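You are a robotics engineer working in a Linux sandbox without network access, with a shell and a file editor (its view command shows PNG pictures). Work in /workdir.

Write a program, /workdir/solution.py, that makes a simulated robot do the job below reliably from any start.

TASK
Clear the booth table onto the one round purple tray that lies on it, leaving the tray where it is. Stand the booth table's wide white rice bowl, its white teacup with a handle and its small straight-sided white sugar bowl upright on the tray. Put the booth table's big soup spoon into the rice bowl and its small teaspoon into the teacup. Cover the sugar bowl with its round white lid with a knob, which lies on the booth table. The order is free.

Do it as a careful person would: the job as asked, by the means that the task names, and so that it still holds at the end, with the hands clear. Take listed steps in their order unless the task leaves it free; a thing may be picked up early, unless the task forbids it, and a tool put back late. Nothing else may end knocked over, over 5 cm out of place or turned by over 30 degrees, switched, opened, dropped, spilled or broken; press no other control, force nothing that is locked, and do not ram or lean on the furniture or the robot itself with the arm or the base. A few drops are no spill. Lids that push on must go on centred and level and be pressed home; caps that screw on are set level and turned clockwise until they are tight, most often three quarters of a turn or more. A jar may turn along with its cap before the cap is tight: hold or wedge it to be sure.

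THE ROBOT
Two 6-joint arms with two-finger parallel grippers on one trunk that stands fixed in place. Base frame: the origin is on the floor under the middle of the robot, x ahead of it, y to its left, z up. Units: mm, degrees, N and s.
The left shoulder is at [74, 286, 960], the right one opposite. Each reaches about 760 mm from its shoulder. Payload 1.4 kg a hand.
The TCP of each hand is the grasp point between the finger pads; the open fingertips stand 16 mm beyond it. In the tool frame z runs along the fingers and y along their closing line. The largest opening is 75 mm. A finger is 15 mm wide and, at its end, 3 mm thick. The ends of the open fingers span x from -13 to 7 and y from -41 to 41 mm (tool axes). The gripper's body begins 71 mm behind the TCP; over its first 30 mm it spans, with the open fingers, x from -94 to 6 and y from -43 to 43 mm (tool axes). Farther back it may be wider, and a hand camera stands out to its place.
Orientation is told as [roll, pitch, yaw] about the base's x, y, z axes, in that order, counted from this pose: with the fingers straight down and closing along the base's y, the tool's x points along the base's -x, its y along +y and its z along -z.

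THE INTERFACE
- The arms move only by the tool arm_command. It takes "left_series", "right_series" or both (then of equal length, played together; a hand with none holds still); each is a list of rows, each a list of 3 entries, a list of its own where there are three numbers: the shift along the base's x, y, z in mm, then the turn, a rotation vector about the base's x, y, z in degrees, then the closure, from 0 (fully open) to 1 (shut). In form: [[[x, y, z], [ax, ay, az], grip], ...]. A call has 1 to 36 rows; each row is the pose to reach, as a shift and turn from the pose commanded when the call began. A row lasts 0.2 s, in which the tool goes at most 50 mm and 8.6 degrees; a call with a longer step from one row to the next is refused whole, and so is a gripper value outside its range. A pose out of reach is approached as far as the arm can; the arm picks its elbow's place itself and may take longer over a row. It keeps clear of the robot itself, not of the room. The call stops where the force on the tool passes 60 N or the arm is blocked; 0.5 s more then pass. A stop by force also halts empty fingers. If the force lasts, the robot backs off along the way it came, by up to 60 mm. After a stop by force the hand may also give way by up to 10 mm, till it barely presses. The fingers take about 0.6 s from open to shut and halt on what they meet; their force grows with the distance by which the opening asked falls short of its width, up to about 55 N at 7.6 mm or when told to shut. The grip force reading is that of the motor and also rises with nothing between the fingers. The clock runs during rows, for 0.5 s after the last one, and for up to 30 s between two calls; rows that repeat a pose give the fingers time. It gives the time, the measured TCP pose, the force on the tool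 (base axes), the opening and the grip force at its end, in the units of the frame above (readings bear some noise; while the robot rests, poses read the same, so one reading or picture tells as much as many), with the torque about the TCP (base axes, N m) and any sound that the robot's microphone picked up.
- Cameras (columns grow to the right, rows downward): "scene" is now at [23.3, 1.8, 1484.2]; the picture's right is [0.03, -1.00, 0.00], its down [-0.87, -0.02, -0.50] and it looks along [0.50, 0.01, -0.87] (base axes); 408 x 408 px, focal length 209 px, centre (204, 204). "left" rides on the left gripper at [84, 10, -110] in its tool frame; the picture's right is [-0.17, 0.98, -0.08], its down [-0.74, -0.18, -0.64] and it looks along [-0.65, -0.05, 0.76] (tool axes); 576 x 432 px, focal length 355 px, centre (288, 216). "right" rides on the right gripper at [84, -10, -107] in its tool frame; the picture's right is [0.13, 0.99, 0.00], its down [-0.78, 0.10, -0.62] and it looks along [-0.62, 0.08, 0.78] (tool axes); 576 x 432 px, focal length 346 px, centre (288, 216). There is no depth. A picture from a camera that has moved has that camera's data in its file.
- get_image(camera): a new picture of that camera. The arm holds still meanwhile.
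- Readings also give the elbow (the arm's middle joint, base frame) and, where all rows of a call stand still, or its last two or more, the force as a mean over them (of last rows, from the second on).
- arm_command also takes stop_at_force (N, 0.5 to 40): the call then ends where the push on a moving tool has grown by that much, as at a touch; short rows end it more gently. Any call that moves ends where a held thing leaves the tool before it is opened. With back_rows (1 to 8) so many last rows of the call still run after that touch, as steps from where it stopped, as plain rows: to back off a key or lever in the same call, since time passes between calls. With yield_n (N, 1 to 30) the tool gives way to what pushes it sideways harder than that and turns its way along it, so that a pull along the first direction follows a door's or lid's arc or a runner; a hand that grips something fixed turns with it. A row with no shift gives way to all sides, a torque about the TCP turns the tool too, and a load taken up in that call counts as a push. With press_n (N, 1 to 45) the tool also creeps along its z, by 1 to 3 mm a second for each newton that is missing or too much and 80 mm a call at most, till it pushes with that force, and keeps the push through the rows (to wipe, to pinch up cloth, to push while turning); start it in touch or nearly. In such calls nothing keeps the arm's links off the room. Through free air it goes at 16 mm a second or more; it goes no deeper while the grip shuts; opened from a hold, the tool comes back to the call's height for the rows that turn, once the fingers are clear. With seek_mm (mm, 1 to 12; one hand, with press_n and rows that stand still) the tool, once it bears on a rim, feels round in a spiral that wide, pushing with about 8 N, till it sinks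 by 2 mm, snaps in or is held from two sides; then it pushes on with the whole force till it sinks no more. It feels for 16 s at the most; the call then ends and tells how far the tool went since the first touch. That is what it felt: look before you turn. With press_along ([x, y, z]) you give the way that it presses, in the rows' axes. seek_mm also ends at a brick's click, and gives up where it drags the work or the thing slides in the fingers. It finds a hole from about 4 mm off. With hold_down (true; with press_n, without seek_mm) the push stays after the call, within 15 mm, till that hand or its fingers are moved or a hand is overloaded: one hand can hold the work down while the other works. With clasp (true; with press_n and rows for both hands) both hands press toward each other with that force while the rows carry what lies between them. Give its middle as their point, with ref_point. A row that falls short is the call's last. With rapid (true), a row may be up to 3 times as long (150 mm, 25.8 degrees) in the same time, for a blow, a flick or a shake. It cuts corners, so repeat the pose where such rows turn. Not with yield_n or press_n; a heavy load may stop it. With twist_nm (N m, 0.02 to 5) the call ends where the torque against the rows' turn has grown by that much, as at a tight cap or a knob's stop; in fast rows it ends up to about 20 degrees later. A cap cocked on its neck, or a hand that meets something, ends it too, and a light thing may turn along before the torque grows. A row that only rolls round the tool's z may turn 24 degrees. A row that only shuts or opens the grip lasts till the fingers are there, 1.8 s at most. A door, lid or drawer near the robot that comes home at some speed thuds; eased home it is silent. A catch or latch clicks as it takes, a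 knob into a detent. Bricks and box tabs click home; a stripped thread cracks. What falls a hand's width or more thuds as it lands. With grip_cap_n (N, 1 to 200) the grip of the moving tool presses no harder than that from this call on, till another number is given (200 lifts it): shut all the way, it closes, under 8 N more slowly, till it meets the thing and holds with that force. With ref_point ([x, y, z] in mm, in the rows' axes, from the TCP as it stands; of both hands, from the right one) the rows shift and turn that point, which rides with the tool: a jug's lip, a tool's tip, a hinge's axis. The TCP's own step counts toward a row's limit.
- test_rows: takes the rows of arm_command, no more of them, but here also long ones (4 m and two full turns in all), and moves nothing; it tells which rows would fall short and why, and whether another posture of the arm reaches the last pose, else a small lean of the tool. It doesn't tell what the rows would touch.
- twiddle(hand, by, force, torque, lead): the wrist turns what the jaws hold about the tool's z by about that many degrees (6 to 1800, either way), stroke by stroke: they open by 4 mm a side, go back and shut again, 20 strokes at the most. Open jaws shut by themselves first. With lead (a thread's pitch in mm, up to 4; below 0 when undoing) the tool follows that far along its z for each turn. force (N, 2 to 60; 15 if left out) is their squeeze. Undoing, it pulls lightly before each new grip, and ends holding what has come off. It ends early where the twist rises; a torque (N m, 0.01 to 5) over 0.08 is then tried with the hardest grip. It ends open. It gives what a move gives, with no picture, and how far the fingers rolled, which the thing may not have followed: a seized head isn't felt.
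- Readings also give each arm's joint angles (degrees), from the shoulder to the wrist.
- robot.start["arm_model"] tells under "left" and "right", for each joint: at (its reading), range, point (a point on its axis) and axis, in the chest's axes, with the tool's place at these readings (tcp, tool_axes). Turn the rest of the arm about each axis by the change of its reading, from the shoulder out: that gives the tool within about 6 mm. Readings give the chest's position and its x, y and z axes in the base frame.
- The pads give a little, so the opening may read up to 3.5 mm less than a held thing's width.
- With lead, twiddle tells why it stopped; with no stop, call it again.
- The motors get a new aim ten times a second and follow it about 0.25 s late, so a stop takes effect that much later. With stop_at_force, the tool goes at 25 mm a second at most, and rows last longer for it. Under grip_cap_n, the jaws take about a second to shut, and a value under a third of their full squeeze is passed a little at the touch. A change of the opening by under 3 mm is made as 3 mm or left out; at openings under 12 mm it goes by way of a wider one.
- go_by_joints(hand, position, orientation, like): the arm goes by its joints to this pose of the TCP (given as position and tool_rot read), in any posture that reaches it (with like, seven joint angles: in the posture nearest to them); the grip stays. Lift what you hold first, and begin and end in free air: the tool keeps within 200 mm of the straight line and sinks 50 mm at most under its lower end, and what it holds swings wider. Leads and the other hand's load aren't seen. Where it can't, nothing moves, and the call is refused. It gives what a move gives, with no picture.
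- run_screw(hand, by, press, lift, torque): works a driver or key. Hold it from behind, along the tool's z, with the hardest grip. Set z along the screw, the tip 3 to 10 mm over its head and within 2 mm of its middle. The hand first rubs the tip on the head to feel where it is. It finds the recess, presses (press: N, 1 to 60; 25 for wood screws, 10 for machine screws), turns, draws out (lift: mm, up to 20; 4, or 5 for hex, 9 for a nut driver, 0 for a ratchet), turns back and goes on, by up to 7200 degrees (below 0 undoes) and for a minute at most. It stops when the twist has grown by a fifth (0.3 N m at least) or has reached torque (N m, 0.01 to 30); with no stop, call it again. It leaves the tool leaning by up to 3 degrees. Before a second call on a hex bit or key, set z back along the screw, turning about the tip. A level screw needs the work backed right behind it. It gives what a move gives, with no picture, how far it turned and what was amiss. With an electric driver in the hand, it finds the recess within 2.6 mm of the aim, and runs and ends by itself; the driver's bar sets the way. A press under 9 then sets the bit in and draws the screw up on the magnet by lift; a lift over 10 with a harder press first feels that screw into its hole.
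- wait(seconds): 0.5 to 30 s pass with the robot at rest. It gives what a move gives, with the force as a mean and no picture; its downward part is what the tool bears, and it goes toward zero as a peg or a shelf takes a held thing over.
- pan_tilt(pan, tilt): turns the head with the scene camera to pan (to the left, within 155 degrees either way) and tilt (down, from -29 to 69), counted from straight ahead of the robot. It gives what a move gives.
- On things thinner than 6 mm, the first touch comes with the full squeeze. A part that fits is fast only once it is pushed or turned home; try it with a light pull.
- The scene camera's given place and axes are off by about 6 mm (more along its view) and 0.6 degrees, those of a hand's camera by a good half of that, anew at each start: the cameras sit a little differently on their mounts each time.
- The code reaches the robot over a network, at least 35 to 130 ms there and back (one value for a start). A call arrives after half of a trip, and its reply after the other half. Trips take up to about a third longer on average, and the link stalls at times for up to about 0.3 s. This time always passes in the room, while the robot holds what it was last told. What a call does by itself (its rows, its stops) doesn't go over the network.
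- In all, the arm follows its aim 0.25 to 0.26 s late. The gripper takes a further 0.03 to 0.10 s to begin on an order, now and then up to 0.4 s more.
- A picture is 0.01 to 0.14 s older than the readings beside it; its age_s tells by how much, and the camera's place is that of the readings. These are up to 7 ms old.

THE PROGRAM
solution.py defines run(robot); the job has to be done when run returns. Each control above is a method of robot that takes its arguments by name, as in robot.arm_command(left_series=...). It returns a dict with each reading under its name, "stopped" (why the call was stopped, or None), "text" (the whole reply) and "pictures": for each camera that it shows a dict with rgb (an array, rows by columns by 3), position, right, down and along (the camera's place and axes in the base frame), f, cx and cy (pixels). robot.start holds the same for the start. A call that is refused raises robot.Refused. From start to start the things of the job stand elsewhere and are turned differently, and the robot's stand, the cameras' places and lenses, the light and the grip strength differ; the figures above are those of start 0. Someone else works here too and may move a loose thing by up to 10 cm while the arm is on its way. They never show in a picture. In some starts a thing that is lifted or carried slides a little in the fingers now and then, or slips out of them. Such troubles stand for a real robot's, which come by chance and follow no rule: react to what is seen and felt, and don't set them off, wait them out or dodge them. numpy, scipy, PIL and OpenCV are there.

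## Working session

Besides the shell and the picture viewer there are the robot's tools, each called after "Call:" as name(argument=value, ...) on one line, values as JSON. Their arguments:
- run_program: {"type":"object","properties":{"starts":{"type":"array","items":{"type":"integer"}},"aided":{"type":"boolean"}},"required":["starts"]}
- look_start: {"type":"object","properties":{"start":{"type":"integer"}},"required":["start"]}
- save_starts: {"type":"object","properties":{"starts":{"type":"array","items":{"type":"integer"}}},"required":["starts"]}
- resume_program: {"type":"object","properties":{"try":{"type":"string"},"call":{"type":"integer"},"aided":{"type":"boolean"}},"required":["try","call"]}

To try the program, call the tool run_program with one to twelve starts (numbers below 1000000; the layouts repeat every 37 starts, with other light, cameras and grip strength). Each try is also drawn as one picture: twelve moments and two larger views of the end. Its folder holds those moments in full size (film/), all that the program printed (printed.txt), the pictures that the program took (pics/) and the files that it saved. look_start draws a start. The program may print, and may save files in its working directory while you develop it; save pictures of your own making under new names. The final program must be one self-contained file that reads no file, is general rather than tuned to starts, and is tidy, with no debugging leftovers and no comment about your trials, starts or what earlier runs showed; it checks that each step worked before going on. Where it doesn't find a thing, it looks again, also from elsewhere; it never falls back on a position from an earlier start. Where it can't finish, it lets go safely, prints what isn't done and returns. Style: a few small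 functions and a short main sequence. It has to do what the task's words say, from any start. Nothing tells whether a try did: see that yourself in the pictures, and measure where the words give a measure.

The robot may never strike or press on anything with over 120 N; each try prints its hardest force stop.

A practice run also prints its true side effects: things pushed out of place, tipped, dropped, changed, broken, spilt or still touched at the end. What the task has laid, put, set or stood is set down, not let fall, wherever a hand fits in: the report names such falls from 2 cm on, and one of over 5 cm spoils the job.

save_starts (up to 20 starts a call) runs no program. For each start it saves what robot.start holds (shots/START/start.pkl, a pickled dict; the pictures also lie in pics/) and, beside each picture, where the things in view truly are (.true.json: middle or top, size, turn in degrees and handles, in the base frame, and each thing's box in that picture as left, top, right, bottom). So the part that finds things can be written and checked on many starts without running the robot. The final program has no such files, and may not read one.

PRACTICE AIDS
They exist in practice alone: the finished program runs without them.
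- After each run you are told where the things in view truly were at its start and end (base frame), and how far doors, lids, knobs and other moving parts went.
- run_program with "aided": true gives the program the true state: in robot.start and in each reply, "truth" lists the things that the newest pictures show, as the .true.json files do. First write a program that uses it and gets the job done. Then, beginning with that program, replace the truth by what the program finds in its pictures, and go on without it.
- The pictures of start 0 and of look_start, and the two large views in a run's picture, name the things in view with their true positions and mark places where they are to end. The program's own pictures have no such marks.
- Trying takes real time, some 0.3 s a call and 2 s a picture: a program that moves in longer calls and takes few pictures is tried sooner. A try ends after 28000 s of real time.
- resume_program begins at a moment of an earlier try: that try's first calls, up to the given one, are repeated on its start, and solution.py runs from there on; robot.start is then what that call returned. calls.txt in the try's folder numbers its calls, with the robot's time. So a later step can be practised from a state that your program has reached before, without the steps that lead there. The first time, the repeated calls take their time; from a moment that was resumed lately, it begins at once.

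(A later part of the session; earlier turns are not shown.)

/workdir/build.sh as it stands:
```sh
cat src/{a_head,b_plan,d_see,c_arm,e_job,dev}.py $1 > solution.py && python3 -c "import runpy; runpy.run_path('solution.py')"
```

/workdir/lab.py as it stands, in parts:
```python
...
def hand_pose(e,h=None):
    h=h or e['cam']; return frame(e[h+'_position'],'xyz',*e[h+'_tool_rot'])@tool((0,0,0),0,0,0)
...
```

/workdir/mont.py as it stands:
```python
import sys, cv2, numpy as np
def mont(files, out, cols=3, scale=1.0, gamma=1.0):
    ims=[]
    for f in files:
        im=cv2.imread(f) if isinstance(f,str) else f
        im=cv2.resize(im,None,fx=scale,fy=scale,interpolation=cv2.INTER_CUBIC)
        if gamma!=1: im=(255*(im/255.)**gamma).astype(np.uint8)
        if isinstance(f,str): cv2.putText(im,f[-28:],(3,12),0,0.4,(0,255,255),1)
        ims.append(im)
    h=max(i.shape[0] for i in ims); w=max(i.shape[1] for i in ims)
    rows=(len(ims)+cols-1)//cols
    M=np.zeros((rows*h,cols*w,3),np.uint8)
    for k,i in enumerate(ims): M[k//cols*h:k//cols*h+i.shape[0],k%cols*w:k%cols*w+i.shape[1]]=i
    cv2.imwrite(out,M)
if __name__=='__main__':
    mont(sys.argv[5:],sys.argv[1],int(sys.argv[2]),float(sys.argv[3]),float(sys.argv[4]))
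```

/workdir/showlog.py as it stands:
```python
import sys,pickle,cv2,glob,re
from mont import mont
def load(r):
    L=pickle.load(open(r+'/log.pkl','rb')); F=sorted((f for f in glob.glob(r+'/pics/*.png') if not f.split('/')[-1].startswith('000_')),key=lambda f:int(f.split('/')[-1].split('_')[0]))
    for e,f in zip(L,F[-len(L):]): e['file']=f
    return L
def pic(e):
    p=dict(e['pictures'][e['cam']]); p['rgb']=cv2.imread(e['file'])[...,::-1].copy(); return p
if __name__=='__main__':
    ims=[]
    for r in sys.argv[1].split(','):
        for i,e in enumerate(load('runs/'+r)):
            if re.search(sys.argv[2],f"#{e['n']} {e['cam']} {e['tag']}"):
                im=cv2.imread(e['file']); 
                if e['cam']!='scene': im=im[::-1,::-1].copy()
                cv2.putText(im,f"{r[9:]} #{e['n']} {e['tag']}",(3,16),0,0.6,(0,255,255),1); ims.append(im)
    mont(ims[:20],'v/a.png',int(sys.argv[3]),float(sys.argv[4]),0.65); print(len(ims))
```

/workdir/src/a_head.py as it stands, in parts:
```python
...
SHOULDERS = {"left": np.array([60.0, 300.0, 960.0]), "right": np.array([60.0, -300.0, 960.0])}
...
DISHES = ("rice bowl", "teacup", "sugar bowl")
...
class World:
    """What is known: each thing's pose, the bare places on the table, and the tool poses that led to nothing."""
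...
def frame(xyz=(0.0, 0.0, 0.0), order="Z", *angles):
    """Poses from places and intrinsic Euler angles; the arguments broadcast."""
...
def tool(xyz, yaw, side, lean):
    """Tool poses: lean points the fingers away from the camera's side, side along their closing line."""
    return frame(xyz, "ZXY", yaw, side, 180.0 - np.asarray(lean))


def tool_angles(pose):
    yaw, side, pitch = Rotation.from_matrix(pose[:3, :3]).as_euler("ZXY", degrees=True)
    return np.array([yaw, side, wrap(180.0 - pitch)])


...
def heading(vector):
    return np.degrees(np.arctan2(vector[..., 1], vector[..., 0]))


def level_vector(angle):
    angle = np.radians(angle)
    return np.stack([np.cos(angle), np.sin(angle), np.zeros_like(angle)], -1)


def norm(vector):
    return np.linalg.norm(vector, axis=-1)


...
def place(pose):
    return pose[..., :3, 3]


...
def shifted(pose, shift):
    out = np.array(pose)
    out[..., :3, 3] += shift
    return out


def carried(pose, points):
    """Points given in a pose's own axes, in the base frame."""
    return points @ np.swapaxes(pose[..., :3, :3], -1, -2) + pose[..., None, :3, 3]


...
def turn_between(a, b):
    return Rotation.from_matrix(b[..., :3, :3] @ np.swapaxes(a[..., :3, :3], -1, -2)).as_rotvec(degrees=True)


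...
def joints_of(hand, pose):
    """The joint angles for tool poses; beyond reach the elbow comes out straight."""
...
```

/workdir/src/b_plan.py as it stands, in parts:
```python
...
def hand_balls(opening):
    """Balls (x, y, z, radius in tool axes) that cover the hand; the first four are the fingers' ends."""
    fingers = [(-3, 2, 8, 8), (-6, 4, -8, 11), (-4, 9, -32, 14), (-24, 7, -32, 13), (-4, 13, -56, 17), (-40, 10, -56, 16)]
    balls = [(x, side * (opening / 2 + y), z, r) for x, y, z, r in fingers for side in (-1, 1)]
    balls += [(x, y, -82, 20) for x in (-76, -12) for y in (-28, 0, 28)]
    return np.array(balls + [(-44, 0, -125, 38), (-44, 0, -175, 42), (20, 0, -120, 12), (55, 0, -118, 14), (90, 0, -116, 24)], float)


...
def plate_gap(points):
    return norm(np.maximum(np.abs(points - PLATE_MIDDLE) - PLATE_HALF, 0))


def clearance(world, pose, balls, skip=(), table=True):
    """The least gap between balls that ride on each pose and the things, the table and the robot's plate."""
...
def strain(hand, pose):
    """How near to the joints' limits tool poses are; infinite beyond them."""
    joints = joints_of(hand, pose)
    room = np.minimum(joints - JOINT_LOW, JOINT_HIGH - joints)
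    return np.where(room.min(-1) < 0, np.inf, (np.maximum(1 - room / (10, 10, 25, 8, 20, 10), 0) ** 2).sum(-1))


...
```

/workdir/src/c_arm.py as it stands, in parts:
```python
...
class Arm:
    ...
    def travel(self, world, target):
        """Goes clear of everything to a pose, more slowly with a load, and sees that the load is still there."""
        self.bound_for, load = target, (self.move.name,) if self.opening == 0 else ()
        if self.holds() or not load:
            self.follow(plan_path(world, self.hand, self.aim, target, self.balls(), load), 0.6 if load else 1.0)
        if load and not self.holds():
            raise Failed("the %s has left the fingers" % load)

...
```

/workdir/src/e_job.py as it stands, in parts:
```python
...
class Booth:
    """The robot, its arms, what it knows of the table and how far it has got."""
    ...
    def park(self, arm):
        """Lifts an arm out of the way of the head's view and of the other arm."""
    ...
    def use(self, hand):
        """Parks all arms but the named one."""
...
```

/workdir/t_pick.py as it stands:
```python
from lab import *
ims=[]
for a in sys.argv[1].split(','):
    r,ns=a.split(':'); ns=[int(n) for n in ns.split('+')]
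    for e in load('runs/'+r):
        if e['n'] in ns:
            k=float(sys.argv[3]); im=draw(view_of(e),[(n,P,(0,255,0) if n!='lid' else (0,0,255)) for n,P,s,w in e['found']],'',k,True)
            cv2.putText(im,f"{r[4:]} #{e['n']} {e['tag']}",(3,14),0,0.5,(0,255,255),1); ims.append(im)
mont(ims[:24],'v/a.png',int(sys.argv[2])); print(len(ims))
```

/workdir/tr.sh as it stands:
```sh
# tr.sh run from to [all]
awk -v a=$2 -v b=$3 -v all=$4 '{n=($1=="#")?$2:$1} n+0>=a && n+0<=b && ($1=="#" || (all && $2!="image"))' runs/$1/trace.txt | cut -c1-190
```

```bash
cd /workdir && bash tr.sh 018_start3 185 395 | grep -v -E "survey|head err" | cut -c1-150
```

```text
#   186 observe teaspoon 0.54 [248.1 186.8 767.9] yaw 18 tilt [ 0.1 -0.3] ([260.0, 193.0, 767.0], 17.0, 0, [760.0, 774.0])
# 186 MOVE teaspoon left 4.0 RELAY [ 17.6   0.  -28. ] [-90.  -0. -28.]
#   188 observe teaspoon 0.53 [247.6 197.1 766.4] yaw 18 tilt [-0.1  0.5] ([260.0, 193.0, 767.0], 17.0, 0, [760.0, 774.0])
#   190 observe teaspoon 0.43 [253.6 193.2 751.1] yaw 17 tilt [-0.4  1.2] ([260.0, 193.0, 767.0], 17.0, 0, [760.0, 774.0])
# 195    touch [-0.8  0.2  6.3]
#   197 gripped 7.0 teaspoon 0.00 [253.9 193.  773.1] yaw 17 tilt [-0.2 -0.1] ([260.0, 194.0, 767.0], 17.0, 1, [760.0, 774.0])
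#   210 down teaspoon 0.00 [284.2 111.6 772.5] yaw -90 tilt [0.8 0.6] ([282.0, 102.0, 767.0], -91.0, 3, [759.0, 775.0])
#   218 observe teaspoon 0.60 [291.  110.8 765.7] yaw -90 tilt [ 1.3 -0. ] ([282.0, 101.0, 767.0], -91.0, 5, [759.0, 775.0])
# 218 MOVE teaspoon right 0.1  [89.7  0.  10. ] [15.  0. 62.]
#   221 observe teaspoon 0.47 [273.8 117.7 776.3] yaw -92 tilt [-0.8  0. ] ([282.0, 101.0, 767.0], -91.0, 5, [759.0, 775.0])
#   223 observe teaspoon 0.33 [268.7 115.5 770. ] yaw -98 tilt [ 1.1 -0.1] ([282.0, 101.0, 767.0], -91.0, 5, [759.0, 775.0])
# 230    touch [-0.1  2.3 -3. ]
#   232 gripped 6.6 teaspoon 0.00 [273.4 112.4 774.1] yaw -92 tilt [-0.3  0.1] ([282.0, 101.0, 767.0], -91.0, 4, [759.0, 775.0])
#   235 observe teacup 0.52 [ 694.2 -105.6  807.6] yaw -30 tilt [ 3.  -1.7] ([698.0, -116.0, 795.0], -31.0, 0, [764.0, 826.0])
#   236 goal teaspoon 0.00 [ 719.2 -100.2  848. ] yaw -165 tilt [ 13.5 -50.2] ([723.0, -104.0, 909.0], -162.0, 56, [847.0, 972.0])
#   245 down True teaspoon 0.00 [720.1 -99.  857.9] yaw -165 tilt [ 13.6 -50.5] ([723.0, -101.0, 842.0], -163.0, 56, [780.0, 904.0])
#   250 observe teacup 0.82 [690.1 -99.5 805.6] yaw -30 tilt [ 2.4 -0.5] ([698.0, -116.0, 795.0], -31.0, 0, [764.0, 826.0])
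#   250 observe teaspoon 0.46 [715.6 -95.9 833.4] yaw -157 tilt [ 10.4 -55.2] ([718.0, -100.0, 818.0], -159.0, 44, [764.0, 872.0])
#   255 observe soup spoon 0.59 [500.9 317.9 769.9] yaw 33 tilt [-0.1  0.2] ([504.0, 328.0, 769.0], 32.0, 0, [760.0, 778.0])
# 255 MOVE soup spoon left 1.7  [33.1  0.  10. ] [-119.8   35.4  -34.7]
#   257 observe soup spoon 0.57 [494.6 326.2 765.2] yaw 33 tilt [ 0.5 -0.8] ([504.0, 328.0, 769.0], 32.0, 0, [760.0, 778.0])
#   259 observe soup spoon 0.49 [502.3 328.7 760.6] yaw 34 tilt [ 0.9 -1.4] ([504.0, 328.0, 769.0], 32.0, 0, [760.0, 778.0])
# 265    touch [-2.2 -1.1  3.2]
#   267 gripped 9.5 soup spoon 0.00 [500.3 323.5 768.1] yaw 33 tilt [-0.3  0.1] ([504.0, 328.0, 769.0], 32.0, 0, [760.0, 778.0])
# 269 Trouble: the left arm stopped: it fell short
#   275 down soup spoon 0.00 [496.5 327.  791.7] yaw 34 tilt [1.4 0.9] ([501.0, 329.0, 790.0], 33.0, 4, [775.0, 805.0])
#   287 observe soup spoon 0.57 [485.2 318.8 769.2] yaw 33 tilt [-0.5  0.7] ([490.0, 329.0, 769.0], 33.0, 2, [759.0, 779.0])
# 287 MOVE soup spoon left 2.0  [33.3  0.  20. ] [ 74.8 -35.4 -24.7]
#   289 observe soup spoon 0.54 [478.  326.9 769.2] yaw 34 tilt [-0.1  0.2] ([490.0, 329.0, 769.0], 33.0, 2, [759.0, 779.0])
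#   291 observe soup spoon 0.45 [487.6 330.5 759.9] yaw 34 tilt [ 0.9 -1.4] ([490.0, 329.0, 769.0], 33.0, 2, [759.0, 779.0])
# 298    touch [ 0.8  0.4 -0.8]
#   300 gripped 0.0 soup spoon 0.00 [478.1 320.6 772.7] yaw 34 tilt [-0.2 -0.6] ([490.0, 329.0, 769.0], 33.0, 2, [759.0, 779.0])
# 300 Trouble: the fingers missed the soup spoon
#   308 observe soup spoon 0.58 [490.6 335.4 768.3] yaw 34 tilt [ 0.4 -0.6] ([490.0, 329.0, 769.0], 33.0, 2, [759.0, 779.0])
# 308 MOVE soup spoon left 3.2  [33.9  0.  10. ] [ 74.8 -35.4 -34.7]
#   310 observe soup spoon 0.58 [480.  325.6 767.6] yaw 34 tilt [-0.1  0.1] ([490.0, 329.0, 769.0], 33.0, 2, [759.0, 779.0])
#   312 observe soup spoon 0.49 [488.6 330.5 759.9] yaw 34 tilt [ 1.  -1.6] ([490.0, 329.0, 769.0], 33.0, 2, [759.0, 779.0])
# 319    touch [-0.5 -0.3  0.7]
#   321 gripped 0.0 soup spoon 0.00 [481.8 321.5 772.1] yaw 34 tilt [-0.1 -0.3] ([490.0, 329.0, 769.0], 34.0, 0, [760.0, 778.0])
# 321 Trouble: the fingers missed the soup spoon
#   329 observe soup spoon 0.57 [489.2 319.7 761.5] yaw 34 tilt [ 0.2 -0.3] ([490.0, 329.0, 769.0], 34.0, 0, [760.0, 778.0])
# 329 MOVE soup spoon left 4.2  [34.4  0.  38. ] [ 74.8 -35.4  -6.7]
#   331 observe soup spoon 0.59 [482.  324.3 760.8] yaw 35 tilt [ 1.  -1.5] ([490.0, 329.0, 769.0], 34.0, 0, [760.0, 778.0])
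#   333 observe soup spoon 0.48 [477.8 321.8 753. ] yaw 34 tilt [-1.3  1.9] ([490.0, 329.0, 769.0], 34.0, 0, [760.0, 778.0])
# 339    touch [-9.6 -5.9  6.6]
# 346    touch [-0.9 -0.5  0.6]
#   348 gripped 0.0 soup spoon 0.00 [458.3 305.9 773.3] yaw 35 tilt [-0.2 -0.6] ([490.0, 329.0, 769.0], 34.0, 0, [760.0, 778.0])
# 348 Trouble: the fingers missed the soup spoon
#   356 observe soup spoon 0.61 [490.8 334.9 768.2] yaw 35 tilt [ 0.7 -1. ] ([490.0, 329.0, 769.0], 34.0, 0, [760.0, 778.0])
# 356 MOVE soup spoon left 4.7  [34.8  0.   0. ] [-119.8   35.4  -44.7]
#   358 observe soup spoon 0.54 [482.6 322.2 766.6] yaw 35 tilt [ 0.1 -0.2] ([490.0, 329.0, 769.0], 34.0, 0, [760.0, 778.0])
#   360 observe soup spoon 0.52 [487.7 328.7 751.8] yaw 35 tilt [-1.4  2.1] ([490.0, 329.0, 769.0], 34.0, 0, [760.0, 778.0])
# 367    touch [-0.8 -0.5  1.7]
#   369 gripped 9.9 soup spoon 0.00 [480.9 320.  768.1] yaw 35 tilt [0.1 0.3] ([490.0, 328.0, 769.0], 34.0, 0, [760.0, 779.0])
#   372 observe rice bowl 0.64 [698.7 118.  791.2] yaw 15 tilt [-0.3  0.3] ([694.0, 111.0, 794.0], 25.0, 0, [764.0, 824.0])
#   373 goal soup spoon 0.00 [696.8 165.2 828.2] yaw -90 tilt [ 27.2 -47.4] ([696.0, 150.0, 898.0], -85.0, 60, [825.0, 971.0])
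#   384 down True soup spoon 0.00 [697.5 165.  832.7] yaw -90 tilt [ 27.1 -47.4] ([696.0, 154.0, 829.0], -85.0, 60, [757.0, 902.0])
#   390 observe rice bowl 0.81 [691.3 105.5 788.8] yaw 15 tilt [-1.1  2.2] ([694.0, 112.0, 794.0], 25.0, 0, [764.0, 824.0])
#   390 observe soup spoon 0.48 [696.7 153.5 802.1] yaw -91 tilt [25.8  0.5] ([697.0, 160.0, 817.0], -90.0, 31, [763.0, 872.0])
```

```bash
cd /workdir && python3 t_pick.py 018_start38:39+41,018_start47:129+162+183+219,018_start3:259+291+333 3 1; bash tr.sh 018_start47 129 146 1 | cut -c1-150; bash tr.sh 018_start3 259 268 1 | cut -c1-150;  bash tr.sh 018_start3 291 301 1 | cut -c1-150
```

```text
9
#   129 observe teaspoon 0.42 [184.2 194.7 756.4] yaw -6 tilt [-0. -0.] ([192.0, 201.0, 760.0], -6.0, 0, [753.0, 767.0])
130 282.4 l 5 [ -9.   -3.5 -17.2] [178.5, 196.5, 791.6] [0.2, 40.5, -9.8] F [1.7, 0.7, 1.7] w 36.0 0.0 
131 283.7 l 3 [ 6.5 -1.9 -4.8] [182.6, 195.1, 786.5] [-0.1, 39.9, -9.7] F [-0.4, -0.1, 1.2] w 36.0 0.1 
132 284.9 l 3 [-6.2  2.7 -3.2] [178.9, 196.3, 783.3] [0.1, 40.4, -9.7] F [0.0, -0.2, 3.1] w 36.0 0.0 
133 286.1 l 3 [ 6.3 -1.9 -5. ] [182.3, 195.4, 779.1] [0.0, 40.0, -9.5] F [-1.5, 0.0, 1.8] w 36.0 0.0 
134 287.4 l 3 [-6.5  2.4 -3.1] [179.4, 196.3, 775.6] [0.2, 40.3, -9.8] F [-0.9, 0.2, 1.6] w 36.0 0.0 
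135 288.6 l 3 [ 6.3 -2.8 -4.8] [180.3, 197.0, 773.2] [0.0, 40.7, -9.7] F [-3.2, 0.8, 3.0] w 36.0 0.1 
136 289.8 l 3 [-2.  -0.4 -3.8] [179.7, 196.2, 772.8] [-0.1, 40.7, -10.0] F [-3.4, 2.3, 6.2] w 36.0 0.0 
# 136    touch [0.  0.  0.4]
137 291.2 l 4 [-0.6  1.4 13. ] [179.8, 196.5, 776.2] [0.0, 40.0, -10.0] F [2.5, -0.6, -1.5] w 36.0 0.1 
138 292.9 l 3 [0. 0. 0.] [179.8, 196.5, 777.3] [-0.2, 39.7, -10.0] F [1.3, -0.3, -1.9] w 0.0 39.9 
#   138 gripped 0.0 teaspoon 0.00 [183.7 195.8 767.7] yaw -10 tilt [-0.2 -0.3] ([192.0, 201.0, 760.0], -6.0, 0, [753.0, 767.0])
# 138 Trouble: the fingers missed the teaspoon
139 294.1 l 3 [-0.3  0.3  4.4] [179.2, 196.9, 780.6] [-0.3, 39.6, -10.1] F [-1.4, 0.3, -1.9] w 0.0 40.5 
140 295.5 l 3 [0. 0. 0.] [179.2, 196.7, 780.9] [-0.1, 39.6, -10.0] F [0.8, -0.7, -1.8] w 16.0 0.1 
141 296.9 l 6 [-1.8  0.9 35. ] [179.9, 196.1, 797.6] [-0.3, 39.3, -10.1] F [3.5, -0.4, -2.5] w 16.0 0.0 ["left hand out of reach, approached as far as
142 297.7 l 20 [-132.2  495.5  282.4] [179.9, 196.1, 797.6] [-0.3, 39.3, -10.1] F [2.3, 0.5, -1.7] w 16.0 0.2 ["left hand out of reach, approached as 
# 142 Trouble: the left arm stopped: it fell short
143 298.9 l 3 [ 0.7 -0.3  3.4] [179.9, 196.1, 797.6] [-0.3, 39.3, -10.1] F [1.7, 0.3, -1.9] w 16.0 0.0 ["left hand out of reach, approached as far as 
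144 300.4 l 3 [0. 0. 0.] [179.9, 196.1, 797.6] [-0.3, 39.3, -10.1] F [2.0, 0.4, -1.7] w 32.0 0.0 
145 301.4 l 6 [ 3.4 -1.7 34.7] [179.7, 196.6, 798.9] [-0.2, 39.5, -10.0] F [1.0, 0.0, -2.3] w 32.0 0.1 ["left hand out of reach, approached as far as 
146 306.1 l 20 [-132.   495.   281.1] [47.6, 689.8, 1080.2] [0.1, -29.5, 91.8] F [0.4, -3.9, -4.8] w 32.0 0.2 
#   259 observe soup spoon 0.49 [502.3 328.7 760.6] yaw 34 tilt [ 0.9 -1.4] ([504.0, 328.0, 769.0], 32.0, 0, [760.0, 778.0])
260 521.7 l 5 [ -0.2   2.2 -22. ] [460.2, 298.2, 786.6] [-0.5, -9.5, 32.9] F [-5.8, 1.4, 1.7] w 36.0 0.1 
261 522.9 l 3 [2.3 0.1 1. ] [460.6, 299.5, 784.8] [-0.2, -9.5, 33.0] F [-7.0, 0.9, 1.0] w 36.0 0.0 
262 524.1 l 3 [ 0.5  0.  -2.8] [463.0, 300.0, 783.0] [-0.7, -10.1, 33.1] F [-0.1, -0.4, -0.2] w 36.0 0.0 
263 525.5 l 4 [ -3.   -2.  -10.1] [459.6, 299.1, 775.0] [-0.1, -9.5, 32.9] F [-3.8, 0.5, 3.0] w 36.0 0.0 
264 526.7 l 3 [2.  1.6 0.1] [460.0, 299.9, 774.9] [-0.1, -9.6, 33.0] F [-3.1, -0.1, 2.2] w 36.0 0.3 
265 527.9 l 3 [-2.1  0.1 -8. ] [459.9, 300.4, 774.7] [-0.1, -9.6, 33.1] F [-1.9, -0.5, 6.1] w 36.0 0.3 
# 265    touch [-2.2 -1.1  3.2]
266 529.5 l 5 [ 6.  -2.6 18.4] [460.8, 298.1, 775.6] [-0.2, -9.8, 32.8] F [2.5, 0.8, -2.0] w 36.0 0.0 
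267 530.9 l 3 [0. 0. 0.] [461.1, 298.2, 775.6] [-0.2, -9.8, 32.9] F [2.8, 1.2, 0.1] w 9.5 54.0 
#   267 gripped 9.5 soup spoon 0.00 [500.3 323.5 768.1] yaw 33 tilt [-0.3  0.1] ([504.0, 328.0, 769.0], 32.0, 0, [760.0, 778.0])
268 532.6 l 6 [ 2.6  2.5 31.8] [461.9, 298.6, 802.9] [0.0, -9.5, 33.1] F [0.5, 0.4, -2.2] w 9.5 53.9 
#   291 observe soup spoon 0.45 [487.6 330.5 759.9] yaw 34 tilt [ 0.9 -1.4] ([490.0, 329.0, 769.0], 33.0, 2, [759.0, 779.0])
292 584.8 l 5 [ -4.   -1.9 -21.5] [436.8, 294.4, 793.1] [-0.1, -19.9, 33.4] F [-0.4, 1.4, 1.1] w 36.0 0.1 
293 586.0 l 3 [ 1.7  2.7 -3. ] [436.9, 295.8, 789.1] [0.1, -19.9, 33.7] F [-0.1, 0.3, 1.3] w 36.0 0.1 
294 587.2 l 3 [-1.9 -1.8 -5.1] [437.3, 295.5, 784.4] [0.1, -19.8, 33.7] F [-1.5, 0.3, 2.3] w 36.0 0.0 
295 588.4 l 3 [-0.1 -0.  -4. ] [436.8, 294.9, 780.4] [0.1, -19.7, 33.6] F [-2.7, 0.8, 2.7] w 36.0 0.1 
296 589.5 l 3 [-0.1  0.  -4. ] [437.0, 295.4, 776.9] [0.0, -19.8, 33.6] F [1.5, 0.6, 1.8] w 36.0 0.0 
297 590.7 l 3 [-0.1  0.3 -4. ] [437.0, 295.4, 773.9] [0.0, -19.8, 33.6] F [-0.2, 0.3, 2.0] w 36.0 0.5 
298 591.9 l 3 [-0.1  0.3 -4. ] [437.1, 295.3, 773.7] [0.0, -19.8, 33.6] F [-0.2, -0.4, 4.9] w 36.1 0.0 
# 298    touch [ 0.8  0.4 -0.8]
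299 593.5 l 5 [ 4.6 -3.2 17.7] [437.4, 293.2, 776.3] [-0.2, -20.1, 34.1] F [2.2, 1.2, -3.4] w 36.0 0.1 
300 594.8 l 3 [0. 0. 0.] [438.1, 293.6, 778.7] [-0.5, -20.4, 34.2] F [4.3, -0.1, -1.0] w 0.0 41.8 
#   300 gripped 0.0 soup spoon 0.00 [478.1 320.6 772.7] yaw 34 tilt [-0.2 -0.6] ([490.0, 329.0, 769.0], 33.0, 2, [759.0, 779.0])
# 300 Trouble: the fingers missed the soup spoon
301 596.0 l 3 [-0.4 -0.4  3. ] [438.1, 292.8, 780.9] [-0.6, -20.6, 34.2] F [5.8, -0.2, -2.7] w 0.0 41.5 
```

View /workdir/v/a.png

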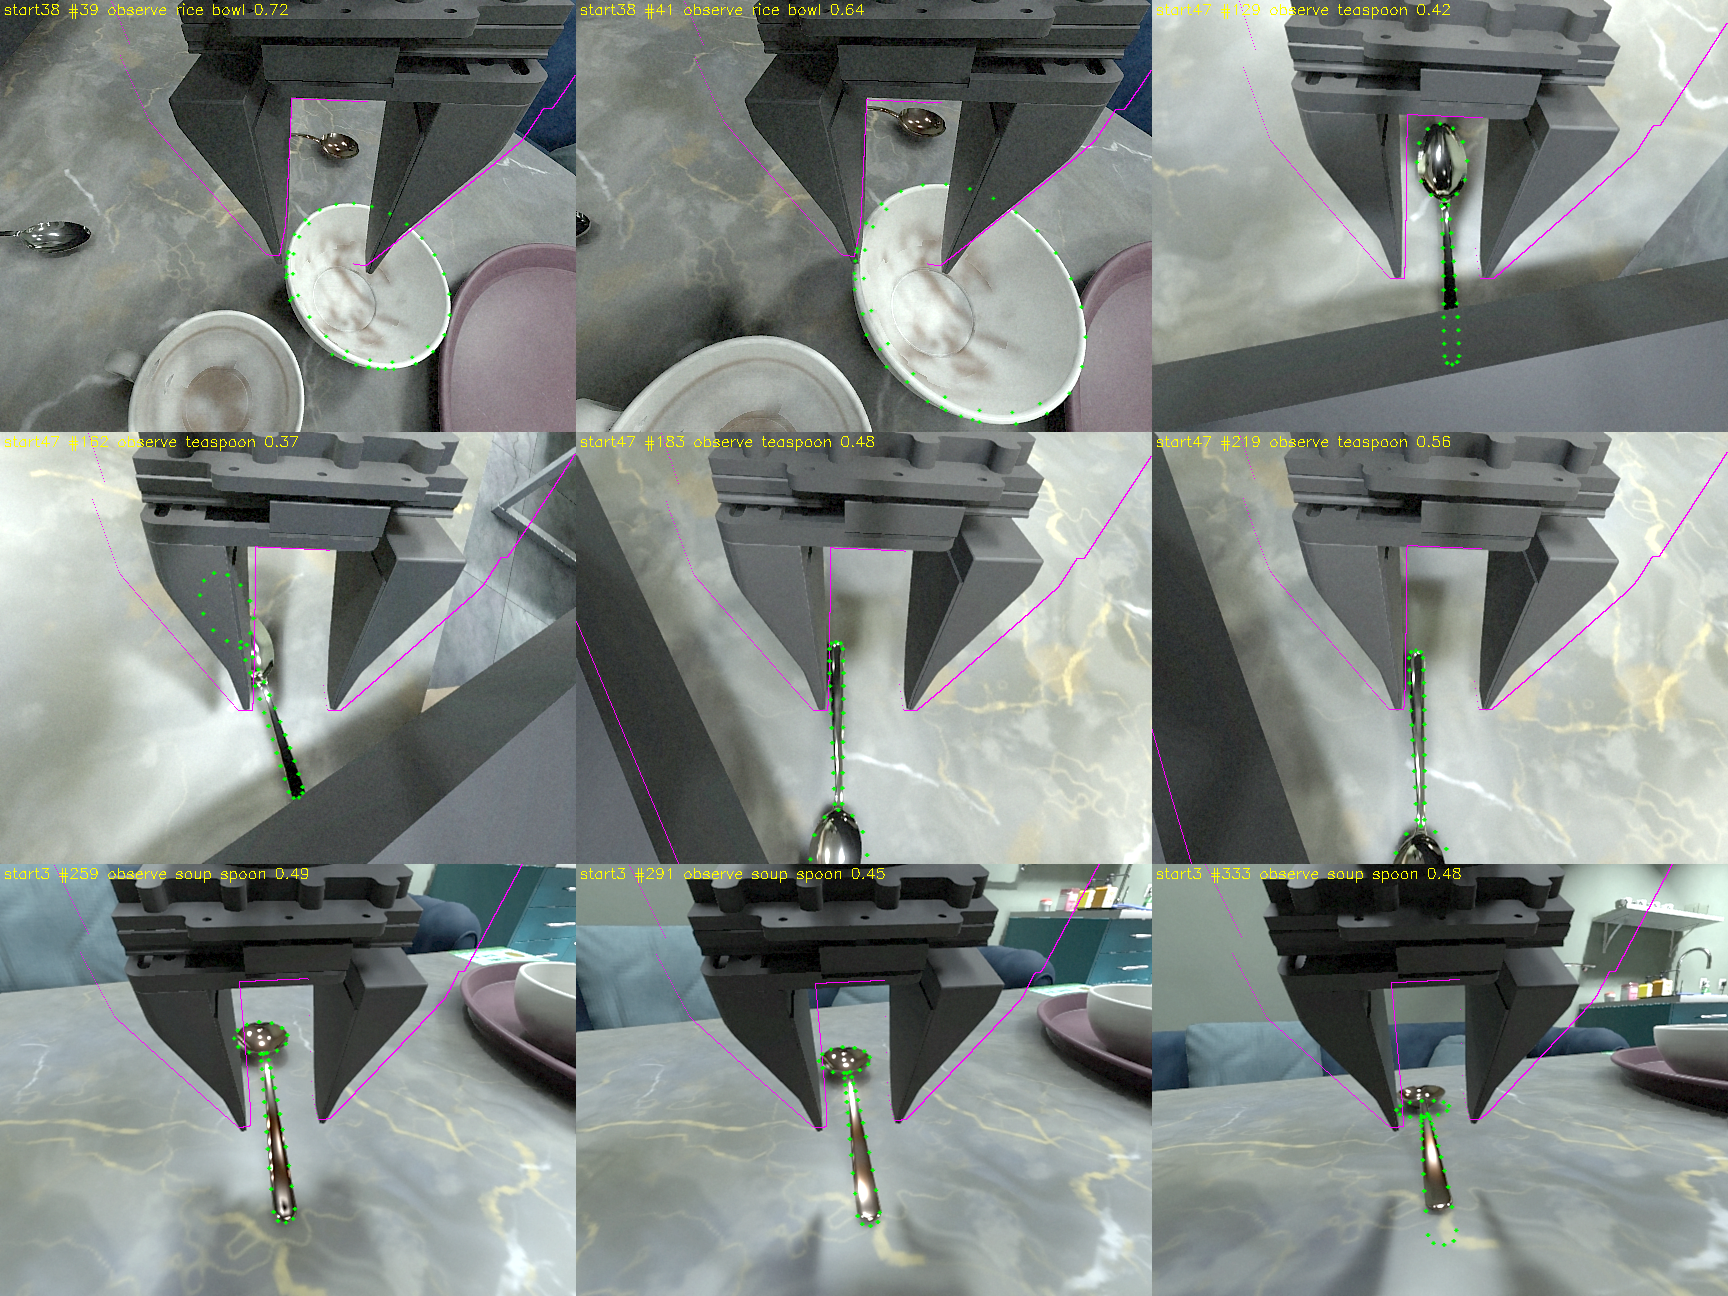

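```bash
cd /workdir && cat > t_hang.py <<'E'
from lab import *
for name in DISHES:
  for r in sorted(glob.glob('runs/'+sys.argv[1])):
    for e in load(r):
        for n,P,s,w in e['found']:
            if n==name and w=='held':
                T=hand_pose(e); H=np.linalg.inv(P)@T; p=carried(H,np.array([(-4.,0,0)]))[0]; out=level_vector(heading(p))
                y=H[:3,1]*np.sign(H[:3,1]@out)
                print(n,r[5:],e['n'],'%.2f'%s,'r %.1f z %.1f'%(norm(p[:2]),p[2]),'flare %.1f'%np.degrees(-np.arcsin(y[2])),'lean %.0f'%tool_angles(H)[2],'tool lean %.0f'%tool_angles(T)[2],'w',e[e['cam']+'_grip_width'],'true tilt',e['T'][n]['tilt'])
E
python3 t_hang.py '01[378]_*'; bash tr.sh 018_start3 268 286 1 | cut -c1-170; bash tr.sh 018_start3 12 22 1 | cut -c1-170
```

```text
rice bowl 013_start0 19 0.43 r 62.0 z 53.5 flare 10.2 lean 19 tool lean 19 w 8.4 true tilt 7
rice bowl 013_start1 43 0.52 r 61.0 z 59.2 flare 16.2 lean -2 tool lean 0 w 4.6 true tilt 3
rice bowl 013_start2 67 0.32 r 58.4 z 48.7 flare 9.3 lean 46 tool lean 46 w 8.3 true tilt 1
rice bowl 013_start3 41 0.40 r 56.4 z 49.6 flare 11.5 lean 31 tool lean 27 w 9.4 true tilt 5
rice bowl 017_start0 68 0.63 r 56.6 z 50.1 flare 17.2 lean -22 tool lean -23 w 6.5 true tilt 1
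rice bowl 017_start2 56 0.50 r 63.6 z 64.5 flare 18.8 lean 51 tool lean 47 w 2.5 true tilt 5
rice bowl 017_start3 42 0.56 r 61.3 z 52.4 flare 13.4 lean 26 tool lean 26 w 9.9 true tilt 4
rice bowl 017_start9 44 0.63 r 61.3 z 61.1 flare 1.1 lean -11 tool lean -11 w 9.1 true tilt 13
rice bowl 018_start3 62 0.55 r 63.2 z 53.7 flare 12.5 lean 28 tool lean 26 w 9.2 true tilt 4
rice bowl 018_start38 62 0.60 r 60.7 z 56.4 flare 10.1 lean 7 tool lean 10 w 10.0 true tilt 3
rice bowl 018_start47 43 0.66 r 60.6 z 53.4 flare 9.9 lean -10 tool lean -11 w 11.2 true tilt 1
rice bowl 018_start9 71 0.49 r 60.7 z 54.7 flare 11.8 lean 29 tool lean 26 w 8.8 true tilt 3
teacup 013_start0 78 0.34 r 46.4 z 56.9 flare 7.9 lean 43 tool lean 46 w 4.6 true tilt 6
teacup 013_start1 80 0.43 r 41.7 z 56.4 flare 7.2 lean 35 tool lean 40 w 4.3 true tilt 4
teacup 013_start2 139 0.31 r 41.1 z 49.5 flare 6.8 lean 44 tool lean 47 w 5.0 true tilt 6
teacup 013_start3 64 0.36 r 35.4 z 58.1 flare 12.2 lean 58 tool lean 46 w 4.0 true tilt 8
teacup 017_start0 19 0.57 r 40.3 z 53.1 flare 6.1 lean 25 tool lean 27 w 4.6 true tilt 3
teacup 017_start2 80 0.45 r 42.8 z 60.7 flare 8.1 lean 43 tool lean 46 w 4.3 true tilt 7
teacup 017_start3 65 0.59 r 42.3 z 68.3 flare 11.3 lean 52 tool lean 47 w 2.0 true tilt 8
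teacup 017_start9 19 0.65 r 39.5 z 56.5 flare 5.6 lean 14 tool lean 10 w 3.9 true tilt 5
teacup 018_start3 87 0.53 r 39.8 z 55.2 flare 8.9 lean 46 tool lean 46 w 5.2 true tilt 6
teacup 018_start38 86 0.30 r 42.3 z 61.6 flare 21.3 lean 67 tool lean 51 w 1.9 true tilt 5
teacup 018_start47 67 0.60 r 40.1 z 56.6 flare 7.6 lean 36 tool lean 39 w 4.4 true tilt 4
teacup 018_start9 19 0.57 r 41.1 z 55.6 flare 6.4 lean 10 tool lean 10 w 4.9 true tilt 2
sugar bowl 013_start0 55 0.55 r 43.9 z 55.8 flare -7.4 lean 48 tool lean 46 w 7.8 true tilt 4
sugar bowl 013_start1 19 0.36 r 37.1 z 58.8 flare -7.4 lean 25 tool lean 26 w 6.8 true tilt 2
sugar bowl 013_start2 19 0.60 r 41.7 z 55.8 flare -2.3 lean 58 tool lean 33 w 6.5 true tilt 2
sugar bowl 013_start3 19 0.50 r 43.9 z 57.1 flare -3.4 lean 61 tool lean 40 w 6.4 true tilt 1
sugar bowl 017_start0 91 0.50 r 35.9 z 54.2 flare -7.5 lean 47 tool lean 46 w 8.1 true tilt 4
sugar bowl 017_start2 19 0.59 r 35.5 z 57.1 flare -7.6 lean 32 tool lean 33 w 6.5 true tilt 1
sugar bowl 017_start3 19 0.59 r 37.4 z 55.5 flare -9.5 lean 38 tool lean 39 w 7.3 true tilt 3
sugar bowl 017_start9 67 0.53 r 36.3 z 59.9 flare -9.0 lean 30 tool lean 27 w 6.5 true tilt 5
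sugar bowl 018_start3 36 0.60 r 37.3 z 56.0 flare -5.3 lean 46 tool lean 40 w 7.3 true tilt 6
sugar bowl 018_start38 19 0.48 r 32.6 z 56.0 flare -7.7 lean 25 tool lean 27 w 6.8 true tilt 1
sugar bowl 018_start38 111 0.53 r 42.4 z 61.2 flare -9.7 lean 25 tool lean 27 w 6.5 true tilt 1
sugar bowl 018_start47 19 0.54 r 40.5 z 59.0 flare -7.6 lean 25 tool lean 26 w 6.8 true tilt 4
sugar bowl 018_start9 47 0.54 r 37.8 z 57.2 flare -8.6 lean 28 tool lean 26 w 6.5 true tilt 3
268 532.6 l 6 [ 2.6  2.5 31.8] [461.9, 298.6, 802.9] [0.0, -9.5, 33.1] F [0.5, 0.4, -2.2] w 9.5 53.9 
269 537.9 l 33 [ 189.6 -151.1  145.3] [568.0, 215.2, 897.1] [18.0, 10.2, -65.8] F [3.7, -1.2, -0.6] w 9.5 54.0 ["left hand out of reach, approached as far as the arm can:
# 269 Trouble: the left arm stopped: it fell short
270 543.2 l 24 [-108.1   85.2  -79.4] [457.6, 298.4, 823.3] [2.0, -9.7, 33.0] F [9.2, -0.2, -2.2] w 9.5 53.8 
271 544.6 l 4 [ -3.9   0.6 -16. ] [455.5, 299.5, 815.3] [1.8, -9.9, 33.2] F [1.0, -0.1, 0.9] w 9.5 54.4 
272 545.8 l 3 [ 3.5  0.7 -1.6] [455.7, 299.8, 811.5] [2.0, -9.5, 33.1] F [-4.9, -0.9, 0.1] w 9.5 54.1 
273 547.0 l 3 [6.1 0.6 6.6] [463.9, 300.5, 817.6] [1.5, -10.3, 33.3] F [-5.3, -0.2, 0.2] w 9.5 53.8 
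274 548.2 l 3 [-1.4 -0.   4.7] [462.7, 301.2, 817.1] [1.5, -10.3, 33.4] F [4.2, -0.7, -1.3] w 9.5 53.9 
275 550.0 l 6 [ -7.2  -0.8 -27.2] [457.7, 301.0, 799.0] [1.7, -10.0, 33.3] F [-1.2, -0.9, 1.6] w 9.5 54.2 
#   275 down soup spoon 0.00 [496.5 327.  791.7] yaw 34 tilt [1.4 0.9] ([501.0, 329.0, 790.0], 33.0, 4, [775.0, 805.0])
276 551.3 l 4 [-2.2  0.2 14.2] [449.5, 301.3, 802.1] [3.6, -8.5, 33.3] F [-0.9, -0.1, -1.4] w 9.5 53.5 
277 552.7 l 3 [0. 0. 0.] [449.6, 301.8, 802.3] [3.8, -8.7, 33.2] F [0.0, -0.4, -2.4] w 25.5 0.0 
278 554.9 l 8 [-2.6  0.8 52.9] [449.6, 303.3, 855.6] [4.8, -9.1, 33.3] F [-3.8, 0.0, -2.9] w 25.5 0.1 
279 556.0 l 3 [-3.4  1.5  7.5] [446.3, 304.5, 862.8] [6.1, -8.7, 33.4] F [-1.2, 0.8, -2.4] w 25.5 0.0 
280 557.4 l 3 [0. 0. 0.] [446.1, 305.3, 863.2] [6.4, -8.8, 33.4] F [-1.0, 0.4, -1.7] w 41.5 0.0 
281 559.4 l 7 [-1.3  2.  43.4] [446.1, 306.0, 907.6] [7.5, -8.9, 33.5] F [0.6, 0.6, -1.9] w 41.5 0.0 
282 563.2 l 16 [-371.4  381.3  177.7] [76.1, 689.2, 1087.5] [1.7, -30.1, 88.2] F [1.5, 0.7, -0.3] w 41.5 0.0 
# 284    head error [-14.5  10.5  30.4]
#   284 survey rice bowl 0.68 [700.6 122.6 798.7] yaw 0 tilt [0. 0.] ([694.0, 111.0, 794.0], 25.0, 0, [764.0, 824.0])
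285 567.5 l 15 [ 381.1 -329.  -144.4] [249.2, 605.7, 1030.6] [1.4, -8.3, 94.2] F [2.3, 5.2, 3.1] w 75.0 0.0 ['left hand out of reach, approached as far as the arm can: ro
286 571.6 l 10 [ 222.5 -225.6 -100.5] [471.6, 378.8, 929.7] [0.2, 29.4, 105.4] F [2.2, 2.2, 0.3] w 75.0 0.0 
#   12 observe sugar bowl 0.67 [ 527.  -160.2  803.5] yaw -0 tilt [ 2.5 -2.4] ([524.0, -163.0, 792.0], -126.0, 0, [760.0, 825.0])
13 39.8 r 6 [ 49.5  28.6 -21. ] [504.4, -130.1, 856.9] [13.5, -41.3, 21.0] F [-4.8, -2.0, 0.3] w 36.0 0.0 
#   14 observe sugar bowl 0.63 [ 525.9 -158.   800.3] yaw -0 tilt [ 2.5 -2.5] ([524.0, -163.0, 792.0], -126.0, 0, [760.0, 825.0])
15 42.3 r 7 [ -7.5   0.5 -38.8] [501.5, -127.7, 822.4] [13.3, -40.6, 21.0] F [0.3, 0.2, 1.3] w 36.0 0.1 
16 43.7 r 3 [0. 0. 0.] [501.4, -127.6, 822.4] [13.4, -40.6, 21.0] F [0.0, -0.9, 1.5] w 7.0 53.8 
#   16 gripped 7.0 sugar bowl 0.00 [ 522.8 -159.3  798.4] yaw -0 tilt [-0.2  0.6] ([522.0, -162.0, 793.0], -128.0, 0, [760.0, 825.0])
17 46.3 r 8 [ 6.7  1.3 45.7] [501.6, -127.5, 854.1] [13.5, -40.7, 21.0] F [0.0, 0.6, -0.3] w 0.0 41.9 ['stopped in row 8 (right hand): the held thing left the tool; the c
# 17 Trouble: the right arm stopped: stopped in row 8 (right hand): the held thing left the tool; the commanded pose is now the measured one
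18 47.5 r 3 [0.1 0.  3.7] [500.8, -128.0, 853.7] [13.5, -40.5, 21.0] F [-1.2, -0.3, -1.1] w 0.0 41.6 
19 48.9 r 3 [0. 0. 0.] [500.9, -128.1, 853.8] [13.5, -40.5, 20.9] F [1.5, 1.8, -1.2] w 16.0 0.1 
20 50.6 r 6 [ 1.3  0.4 36.5] [500.6, -127.7, 886.0] [13.5, -40.4, 21.0] F [-0.1, 0.2, -2.2] w 16.0 0.1 
21 54.6 r 17 [-264.7 -497.1  185.8] [240.1, -624.6, 1076.3] [-0.2, -29.6, -60.5] F [0.1, 2.5, -3.5] w 16.0 0.0 
```

```bash
cd /workdir && grep -E "^(269|285) " runs/018_start3/trace.txt; python3 - <<'E'
from lab import *
for p,r in (([568.0, 215.2, 897.1],[18.0, 10.2, -65.8]),([249.2, 605.7, 1030.6],[1.4, -8.3, 94.2]),([179.9, 196.1, 797.6],[-0.3, 39.3, -10.1])):
    P=frame(p,'xyz',*r)@tool((0,0,0),0,0,0); print(joints_of('left',P),tool_angles(P))
b=hand_balls(16); print(np.column_stack([b,carried(P,b[:,:3]),plate_gap(carried(P,b[:,:3]))-b[:,3]])[-11:])
d=pickle.load(open('shots/0/start.pkl','rb')); print([ (j['at'],j['range']) for j in d['arm_model']['left']['joints']] if 'joints' in d['arm_model']['left'] else d['arm_model']['left'])
print({k:v for k,v in d['pictures']['left'].items() if k!='rgb'})
E
grep -h -o "out of reach.*" runs/0*/trace.txt | cut -c1-200; grep -n "go_by" -r src_0*/ *.py | cut -c1-220 | head
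```

```text
269 537.9 l 33 [ 189.6 -151.1  145.3] [568.0, 215.2, 897.1] [18.0, 10.2, -65.8] F [3.7, -1.2, -0.6] w 9.5 54.0 ["left hand out of reach, approached as far as the arm can: row 23 (row 23: the arm can't take that pose from this posture; short by 14.0 mm and 5.0 degrees)"]
285 567.5 l 15 [ 381.1 -329.  -144.4] [249.2, 605.7, 1030.6] [1.4, -8.3, 94.2] F [2.3, 5.2, 3.1] w 75.0 0.0 ['left hand out of reach, approached as far as the arm can: row 7 (row 7: joint 4 at its end (1 is at the shoulder); short by 43.0 mm and 5.0 degrees)']
[-19.2  69.7  18.8  84.9  19.6 -49.3] [-69.1  17.7 -10.7]
[59.5 24.4 62.1 87.4  5.9 34.5] [94.4  1.4  8.3]
[-26.4  39.6 119.2  59.3 -10.5  12.7] [ -9.9  -0.2 -39.3]
[[ -76.   -28.   -82.    20.   284.2  149.5  813.   109.3]
 [ -76.     0.   -82.    20.   289.   177.1  812.9  114. ]
 [ -76.    28.   -82.    20.   293.8  204.7  812.8  118.6]
 [ -12.   -28.   -82.    20.   235.4  158.2  853.6   55.4]
 [ -12.     0.   -82.    20.   240.2  185.8  853.5   60.2]
 [ -12.    28.   -82.    20.   245.1  213.4  853.3   65.1]
 [ -44.     0.  -125.    38.   291.5  176.9  866.5   93.5]
 [ -44.     0.  -175.    42.   322.7  171.6  905.2  120.9]
 [  20.     0.  -120.    12.   239.6  186.1  903.1   67.8]
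 [  55.     0.  -118.    14.   211.7  191.1  923.7   44.2]
 [  90.     0.  -116.    24.   183.8  196.   944.4   29. ]]
{'at': [44.09, 17.21, 0.0, 79.3, 83.14, 89.64, 43.96], 'range': [[-148.0, 173.0], [-88.0, 118.0], [0.0, 0.0], [2.0, 175.0], [-88.0, 88.0], [2.0, 178.0], [-118.0, 118.0]], 'point': [[60.0, 300.0, -40.9], [74.3, 286.1, 0.0], [74.3, 286.1, 0.0], [130.4, 231.7, 252.2], [310.1, 57.6, 284.0], [338.9, 29.8, 210.3], [310.5, 57.0, 174.7]], 'axis': [[0.0, 0.0, -1.0], [0.6958, 0.7182, 0.0], [0.0, 0.0, 0.0], [0.6958, 0.7182, 0.0], [0.6958, 0.7182, 0.0], [0.7182, -0.6958, 0.0061], [-0.0001, 0.0087, 1.0]], 'slides': [False, False, False, False, False, False, False], 'tcp': [266.5, 56.0, 43.7], 'tool_axes': [[-1.0, 0.0023, -0.0001], [0.0023, 1.0, -0.0087], [0.0001, -0.0087, -1.0]]}
{'position': array([ 182. ,   67.7, 1114.2]), 'right': array([0.2, 1. , 0.1]), 'down': array([ 0.7, -0.2,  0.6]), 'along': array([ 0.6, -0.1, -0.8]), 'f': 354.6, 'cx': 288.0, 'cy': 216.0, 'age_s': 0.044}
out of reach, approached as far as the arm can: row 1 (row 1: the arm can't take that pose from this posture; short by 0.0 mm and 4.0 degrees)"]
out of reach, approached as far as the arm can: row 16 (row 16: joint 4 at its end (1 is at the shoulder); short by 11.0 mm and 1.0 degrees)']
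out of reach, approached as far as the arm can: row 2 (row 2: the arm would meet the robot's body; short by 6.0 mm and 0.0 degrees)"]
out of reach, approached as far as the arm can: row 9 (row 9: the arm would meet the robot's body; short by 5.0 mm and 0.0 degrees)"]
out of reach, approached as far as the arm can: row 7 (row 7: the arm would meet the robot's body; short by 7.0 mm and 0.0 degrees)"]
out of reach, approached as far as the arm can: row 23 (row 23: the arm can't take that pose from this posture; short by 14.0 mm and 5.0 degrees)"]
out of reach, approached as far as the arm can: row 7 (row 7: joint 4 at its end (1 is at the shoulder); short by 43.0 mm and 5.0 degrees)']
out of reach, approached as far as the arm can: row 4 (row 4: the arm would meet the robot's body; short by 7.0 mm and 0.0 degrees)"]
out of reach, approached as far as the arm can: row 1 (row 1: the arm would meet the robot's body; short by 15.0 mm and 0.0 degrees)"]
out of reach, approached as far as the arm can: row 3 (row 3: the arm would meet the robot's body; short by 4.0 mm and 0.0 degrees)"]
out of reach, approached as far as the arm can: row 2 (row 2: the arm would meet the robot's body; short by 7.0 mm and 0.0 degrees)"]
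e6.py:9:        r=robot.go_by_joints(hand=hand,position=place(a).tolist(),orientation=rot.tolist(),like=robot.last[hand+'_joint angles'])
```

```bash
cd /workdir && cat > probe.py <<'E'
def main(robot):
    booth=Booth(robot); booth.use(None); rng=np.random.default_rng(0); out=[]
    for hand in SHOULDERS:
        arm=booth.arms[hand]; s=np.sign(SHOULDERS[hand][1])
        arm.travel(World(),tool((380,s*180,900),-s*20,0,0))
        k=0
        while k<220:
            P=tool((rng.uniform(290,340),s*rng.uniform(-150,330),rng.choice([rng.uniform(750,830),rng.uniform(750,1000)])),-s*20+rng.uniform(-120,120),rng.choice([0,rng.uniform(-30,30)]),rng.uniform(-50,45))
            path=np.array([shifted(P,(-d,0,0)) for d in range(0,240,8)])
            gap=clearance(World(),path,hand_balls(36),table=False); n=int(np.argmax(gap<-25))
            if n<4 or gap[0]<50 or not np.isfinite(strain(hand,path[:n+1])).all(): continue
            k+=1
            rows=[[(place(p)-place(arm.aim)).tolist(),turn_between(arm.aim,p).tolist(),0.5] for p in [shifted(P,(40,0,0)),*path[:n+1]]]
            out.append((hand,path[:n+1],robot.r.test_rows(**{hand+'_series':rows})['text']))
        booth.park(arm)
    pickle.dump(out,open('probe.pkl','wb')); print(out[0][2]); print(out[1][2])
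    arm=booth.arms['left']; a=arm.aim
    rot=Rotation.from_matrix((a@tool((0,0,0),0,0,0))[:3,:3]).as_euler('xyz',degrees=True)
    r=robot.go_by_joints(hand='left',position=place(a).tolist(),orientation=rot.tolist(),like=robot.last['left_joint angles']); print(place(a),rot,r['text'][:300],r['left_position'],r['left_tool_rot'])
    np.set_printoptions(precision=6); print({k:v for k,v in robot.start['pictures']['left'].items() if k!='rgb'})
E
bash build.sh probe.py
```

```text
(no output)
```

Call:
run_program(starts=[0], aided=true)

```text
start 0: the program ran to its end; ended at 65 s after 447 calls; force stops 0; side effects: none; picture: runs/019_start0/film.png
truly, at the start (base frame, mm): used rice bowl middle [500.0, -204.0, 779.0], turned -30.0 degrees; tray top [746.0, -49.0, 753.0], turned 61.0 degrees; used teacup middle [350.0, -115.0, 780.0], turned 103.0 degrees; sugar bowl middle [444.0, 28.0, 782.0], turned 61.0 degrees; sugar bowl lid middle [596.0, -339.0, 768.0], turned 43.0 degrees; used soup spoon middle [543.0, 274.0, 759.0], turned -132.0 degrees; teaspoon middle [264.0, 190.0, 757.0], turned -174.0 degrees; ordering sticker middle [599.0, -369.0, 750.0], turned -42.0 degrees
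truly, at the end (base frame, mm): used rice bowl middle [500.0, -204.0, 779.0], turned -30.0 degrees; tray top [746.0, -49.0, 753.0], turned 61.0 degrees; used teacup middle [350.0, -115.0, 780.0], turned 103.0 degrees; sugar bowl middle [444.0, 28.0, 782.0], turned 61.0 degrees; sugar bowl lid middle [596.0, -339.0, 768.0], turned 43.0 degrees; used soup spoon middle [543.0, 274.0, 759.0], turned -132.0 degrees; teaspoon middle [264.0, 190.0, 757.0], turned -174.0 degrees
left hand would fall short: row 13, 14, 15, 16, 17, 18, 19, 20, 21 (row 13: the arm would meet the robot's body; short by 5.0 mm and 0.0 degrees; no clear posture reaches the last pose from here)
left hand would fall short: row 13, 14, 15, 16, 17, 18, 19 (row 13: the arm would meet the robot's body; short by 7.0 mm and 0.0 degrees; no clear posture reaches the last pose from here)
[ 169.1  656.7 1080. ] [  0. -30.  73.] time: 64.8
left_position: [170.3, 656.7, 1074.5]
left_tool_rot: [0.0, -29.3, 72.8]
left_wrist_force: [0.0, 0.1, -1.3]
left_wrist_torque: [0.02, 0.01, -0.03]
left_grip_width: 75.1
left_grip_force: 0.1
left_joint angles: [-72.8, 7.8, 0.0, 76.5, 66.4, 90.0, 0.0]
left_elbow: [77.0, 353.0, 1222.0]
right_ [170.3, 656.7, 1074.5] [0.0, -29.3, 72.8]
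{'position': array([ 182. ,   67.7, 1114.2]), 'right': array([0.1698, 0.9831, 0.0691]), 'down': array([ 0.7448, -0.1739,  0.6442]), 'along': array([ 0.6452, -0.0579, -0.7618]), 'f': 354.6, 'cx': 288.0, 'cy': 216.0, 'age_s': 0.044}
real 94s
```

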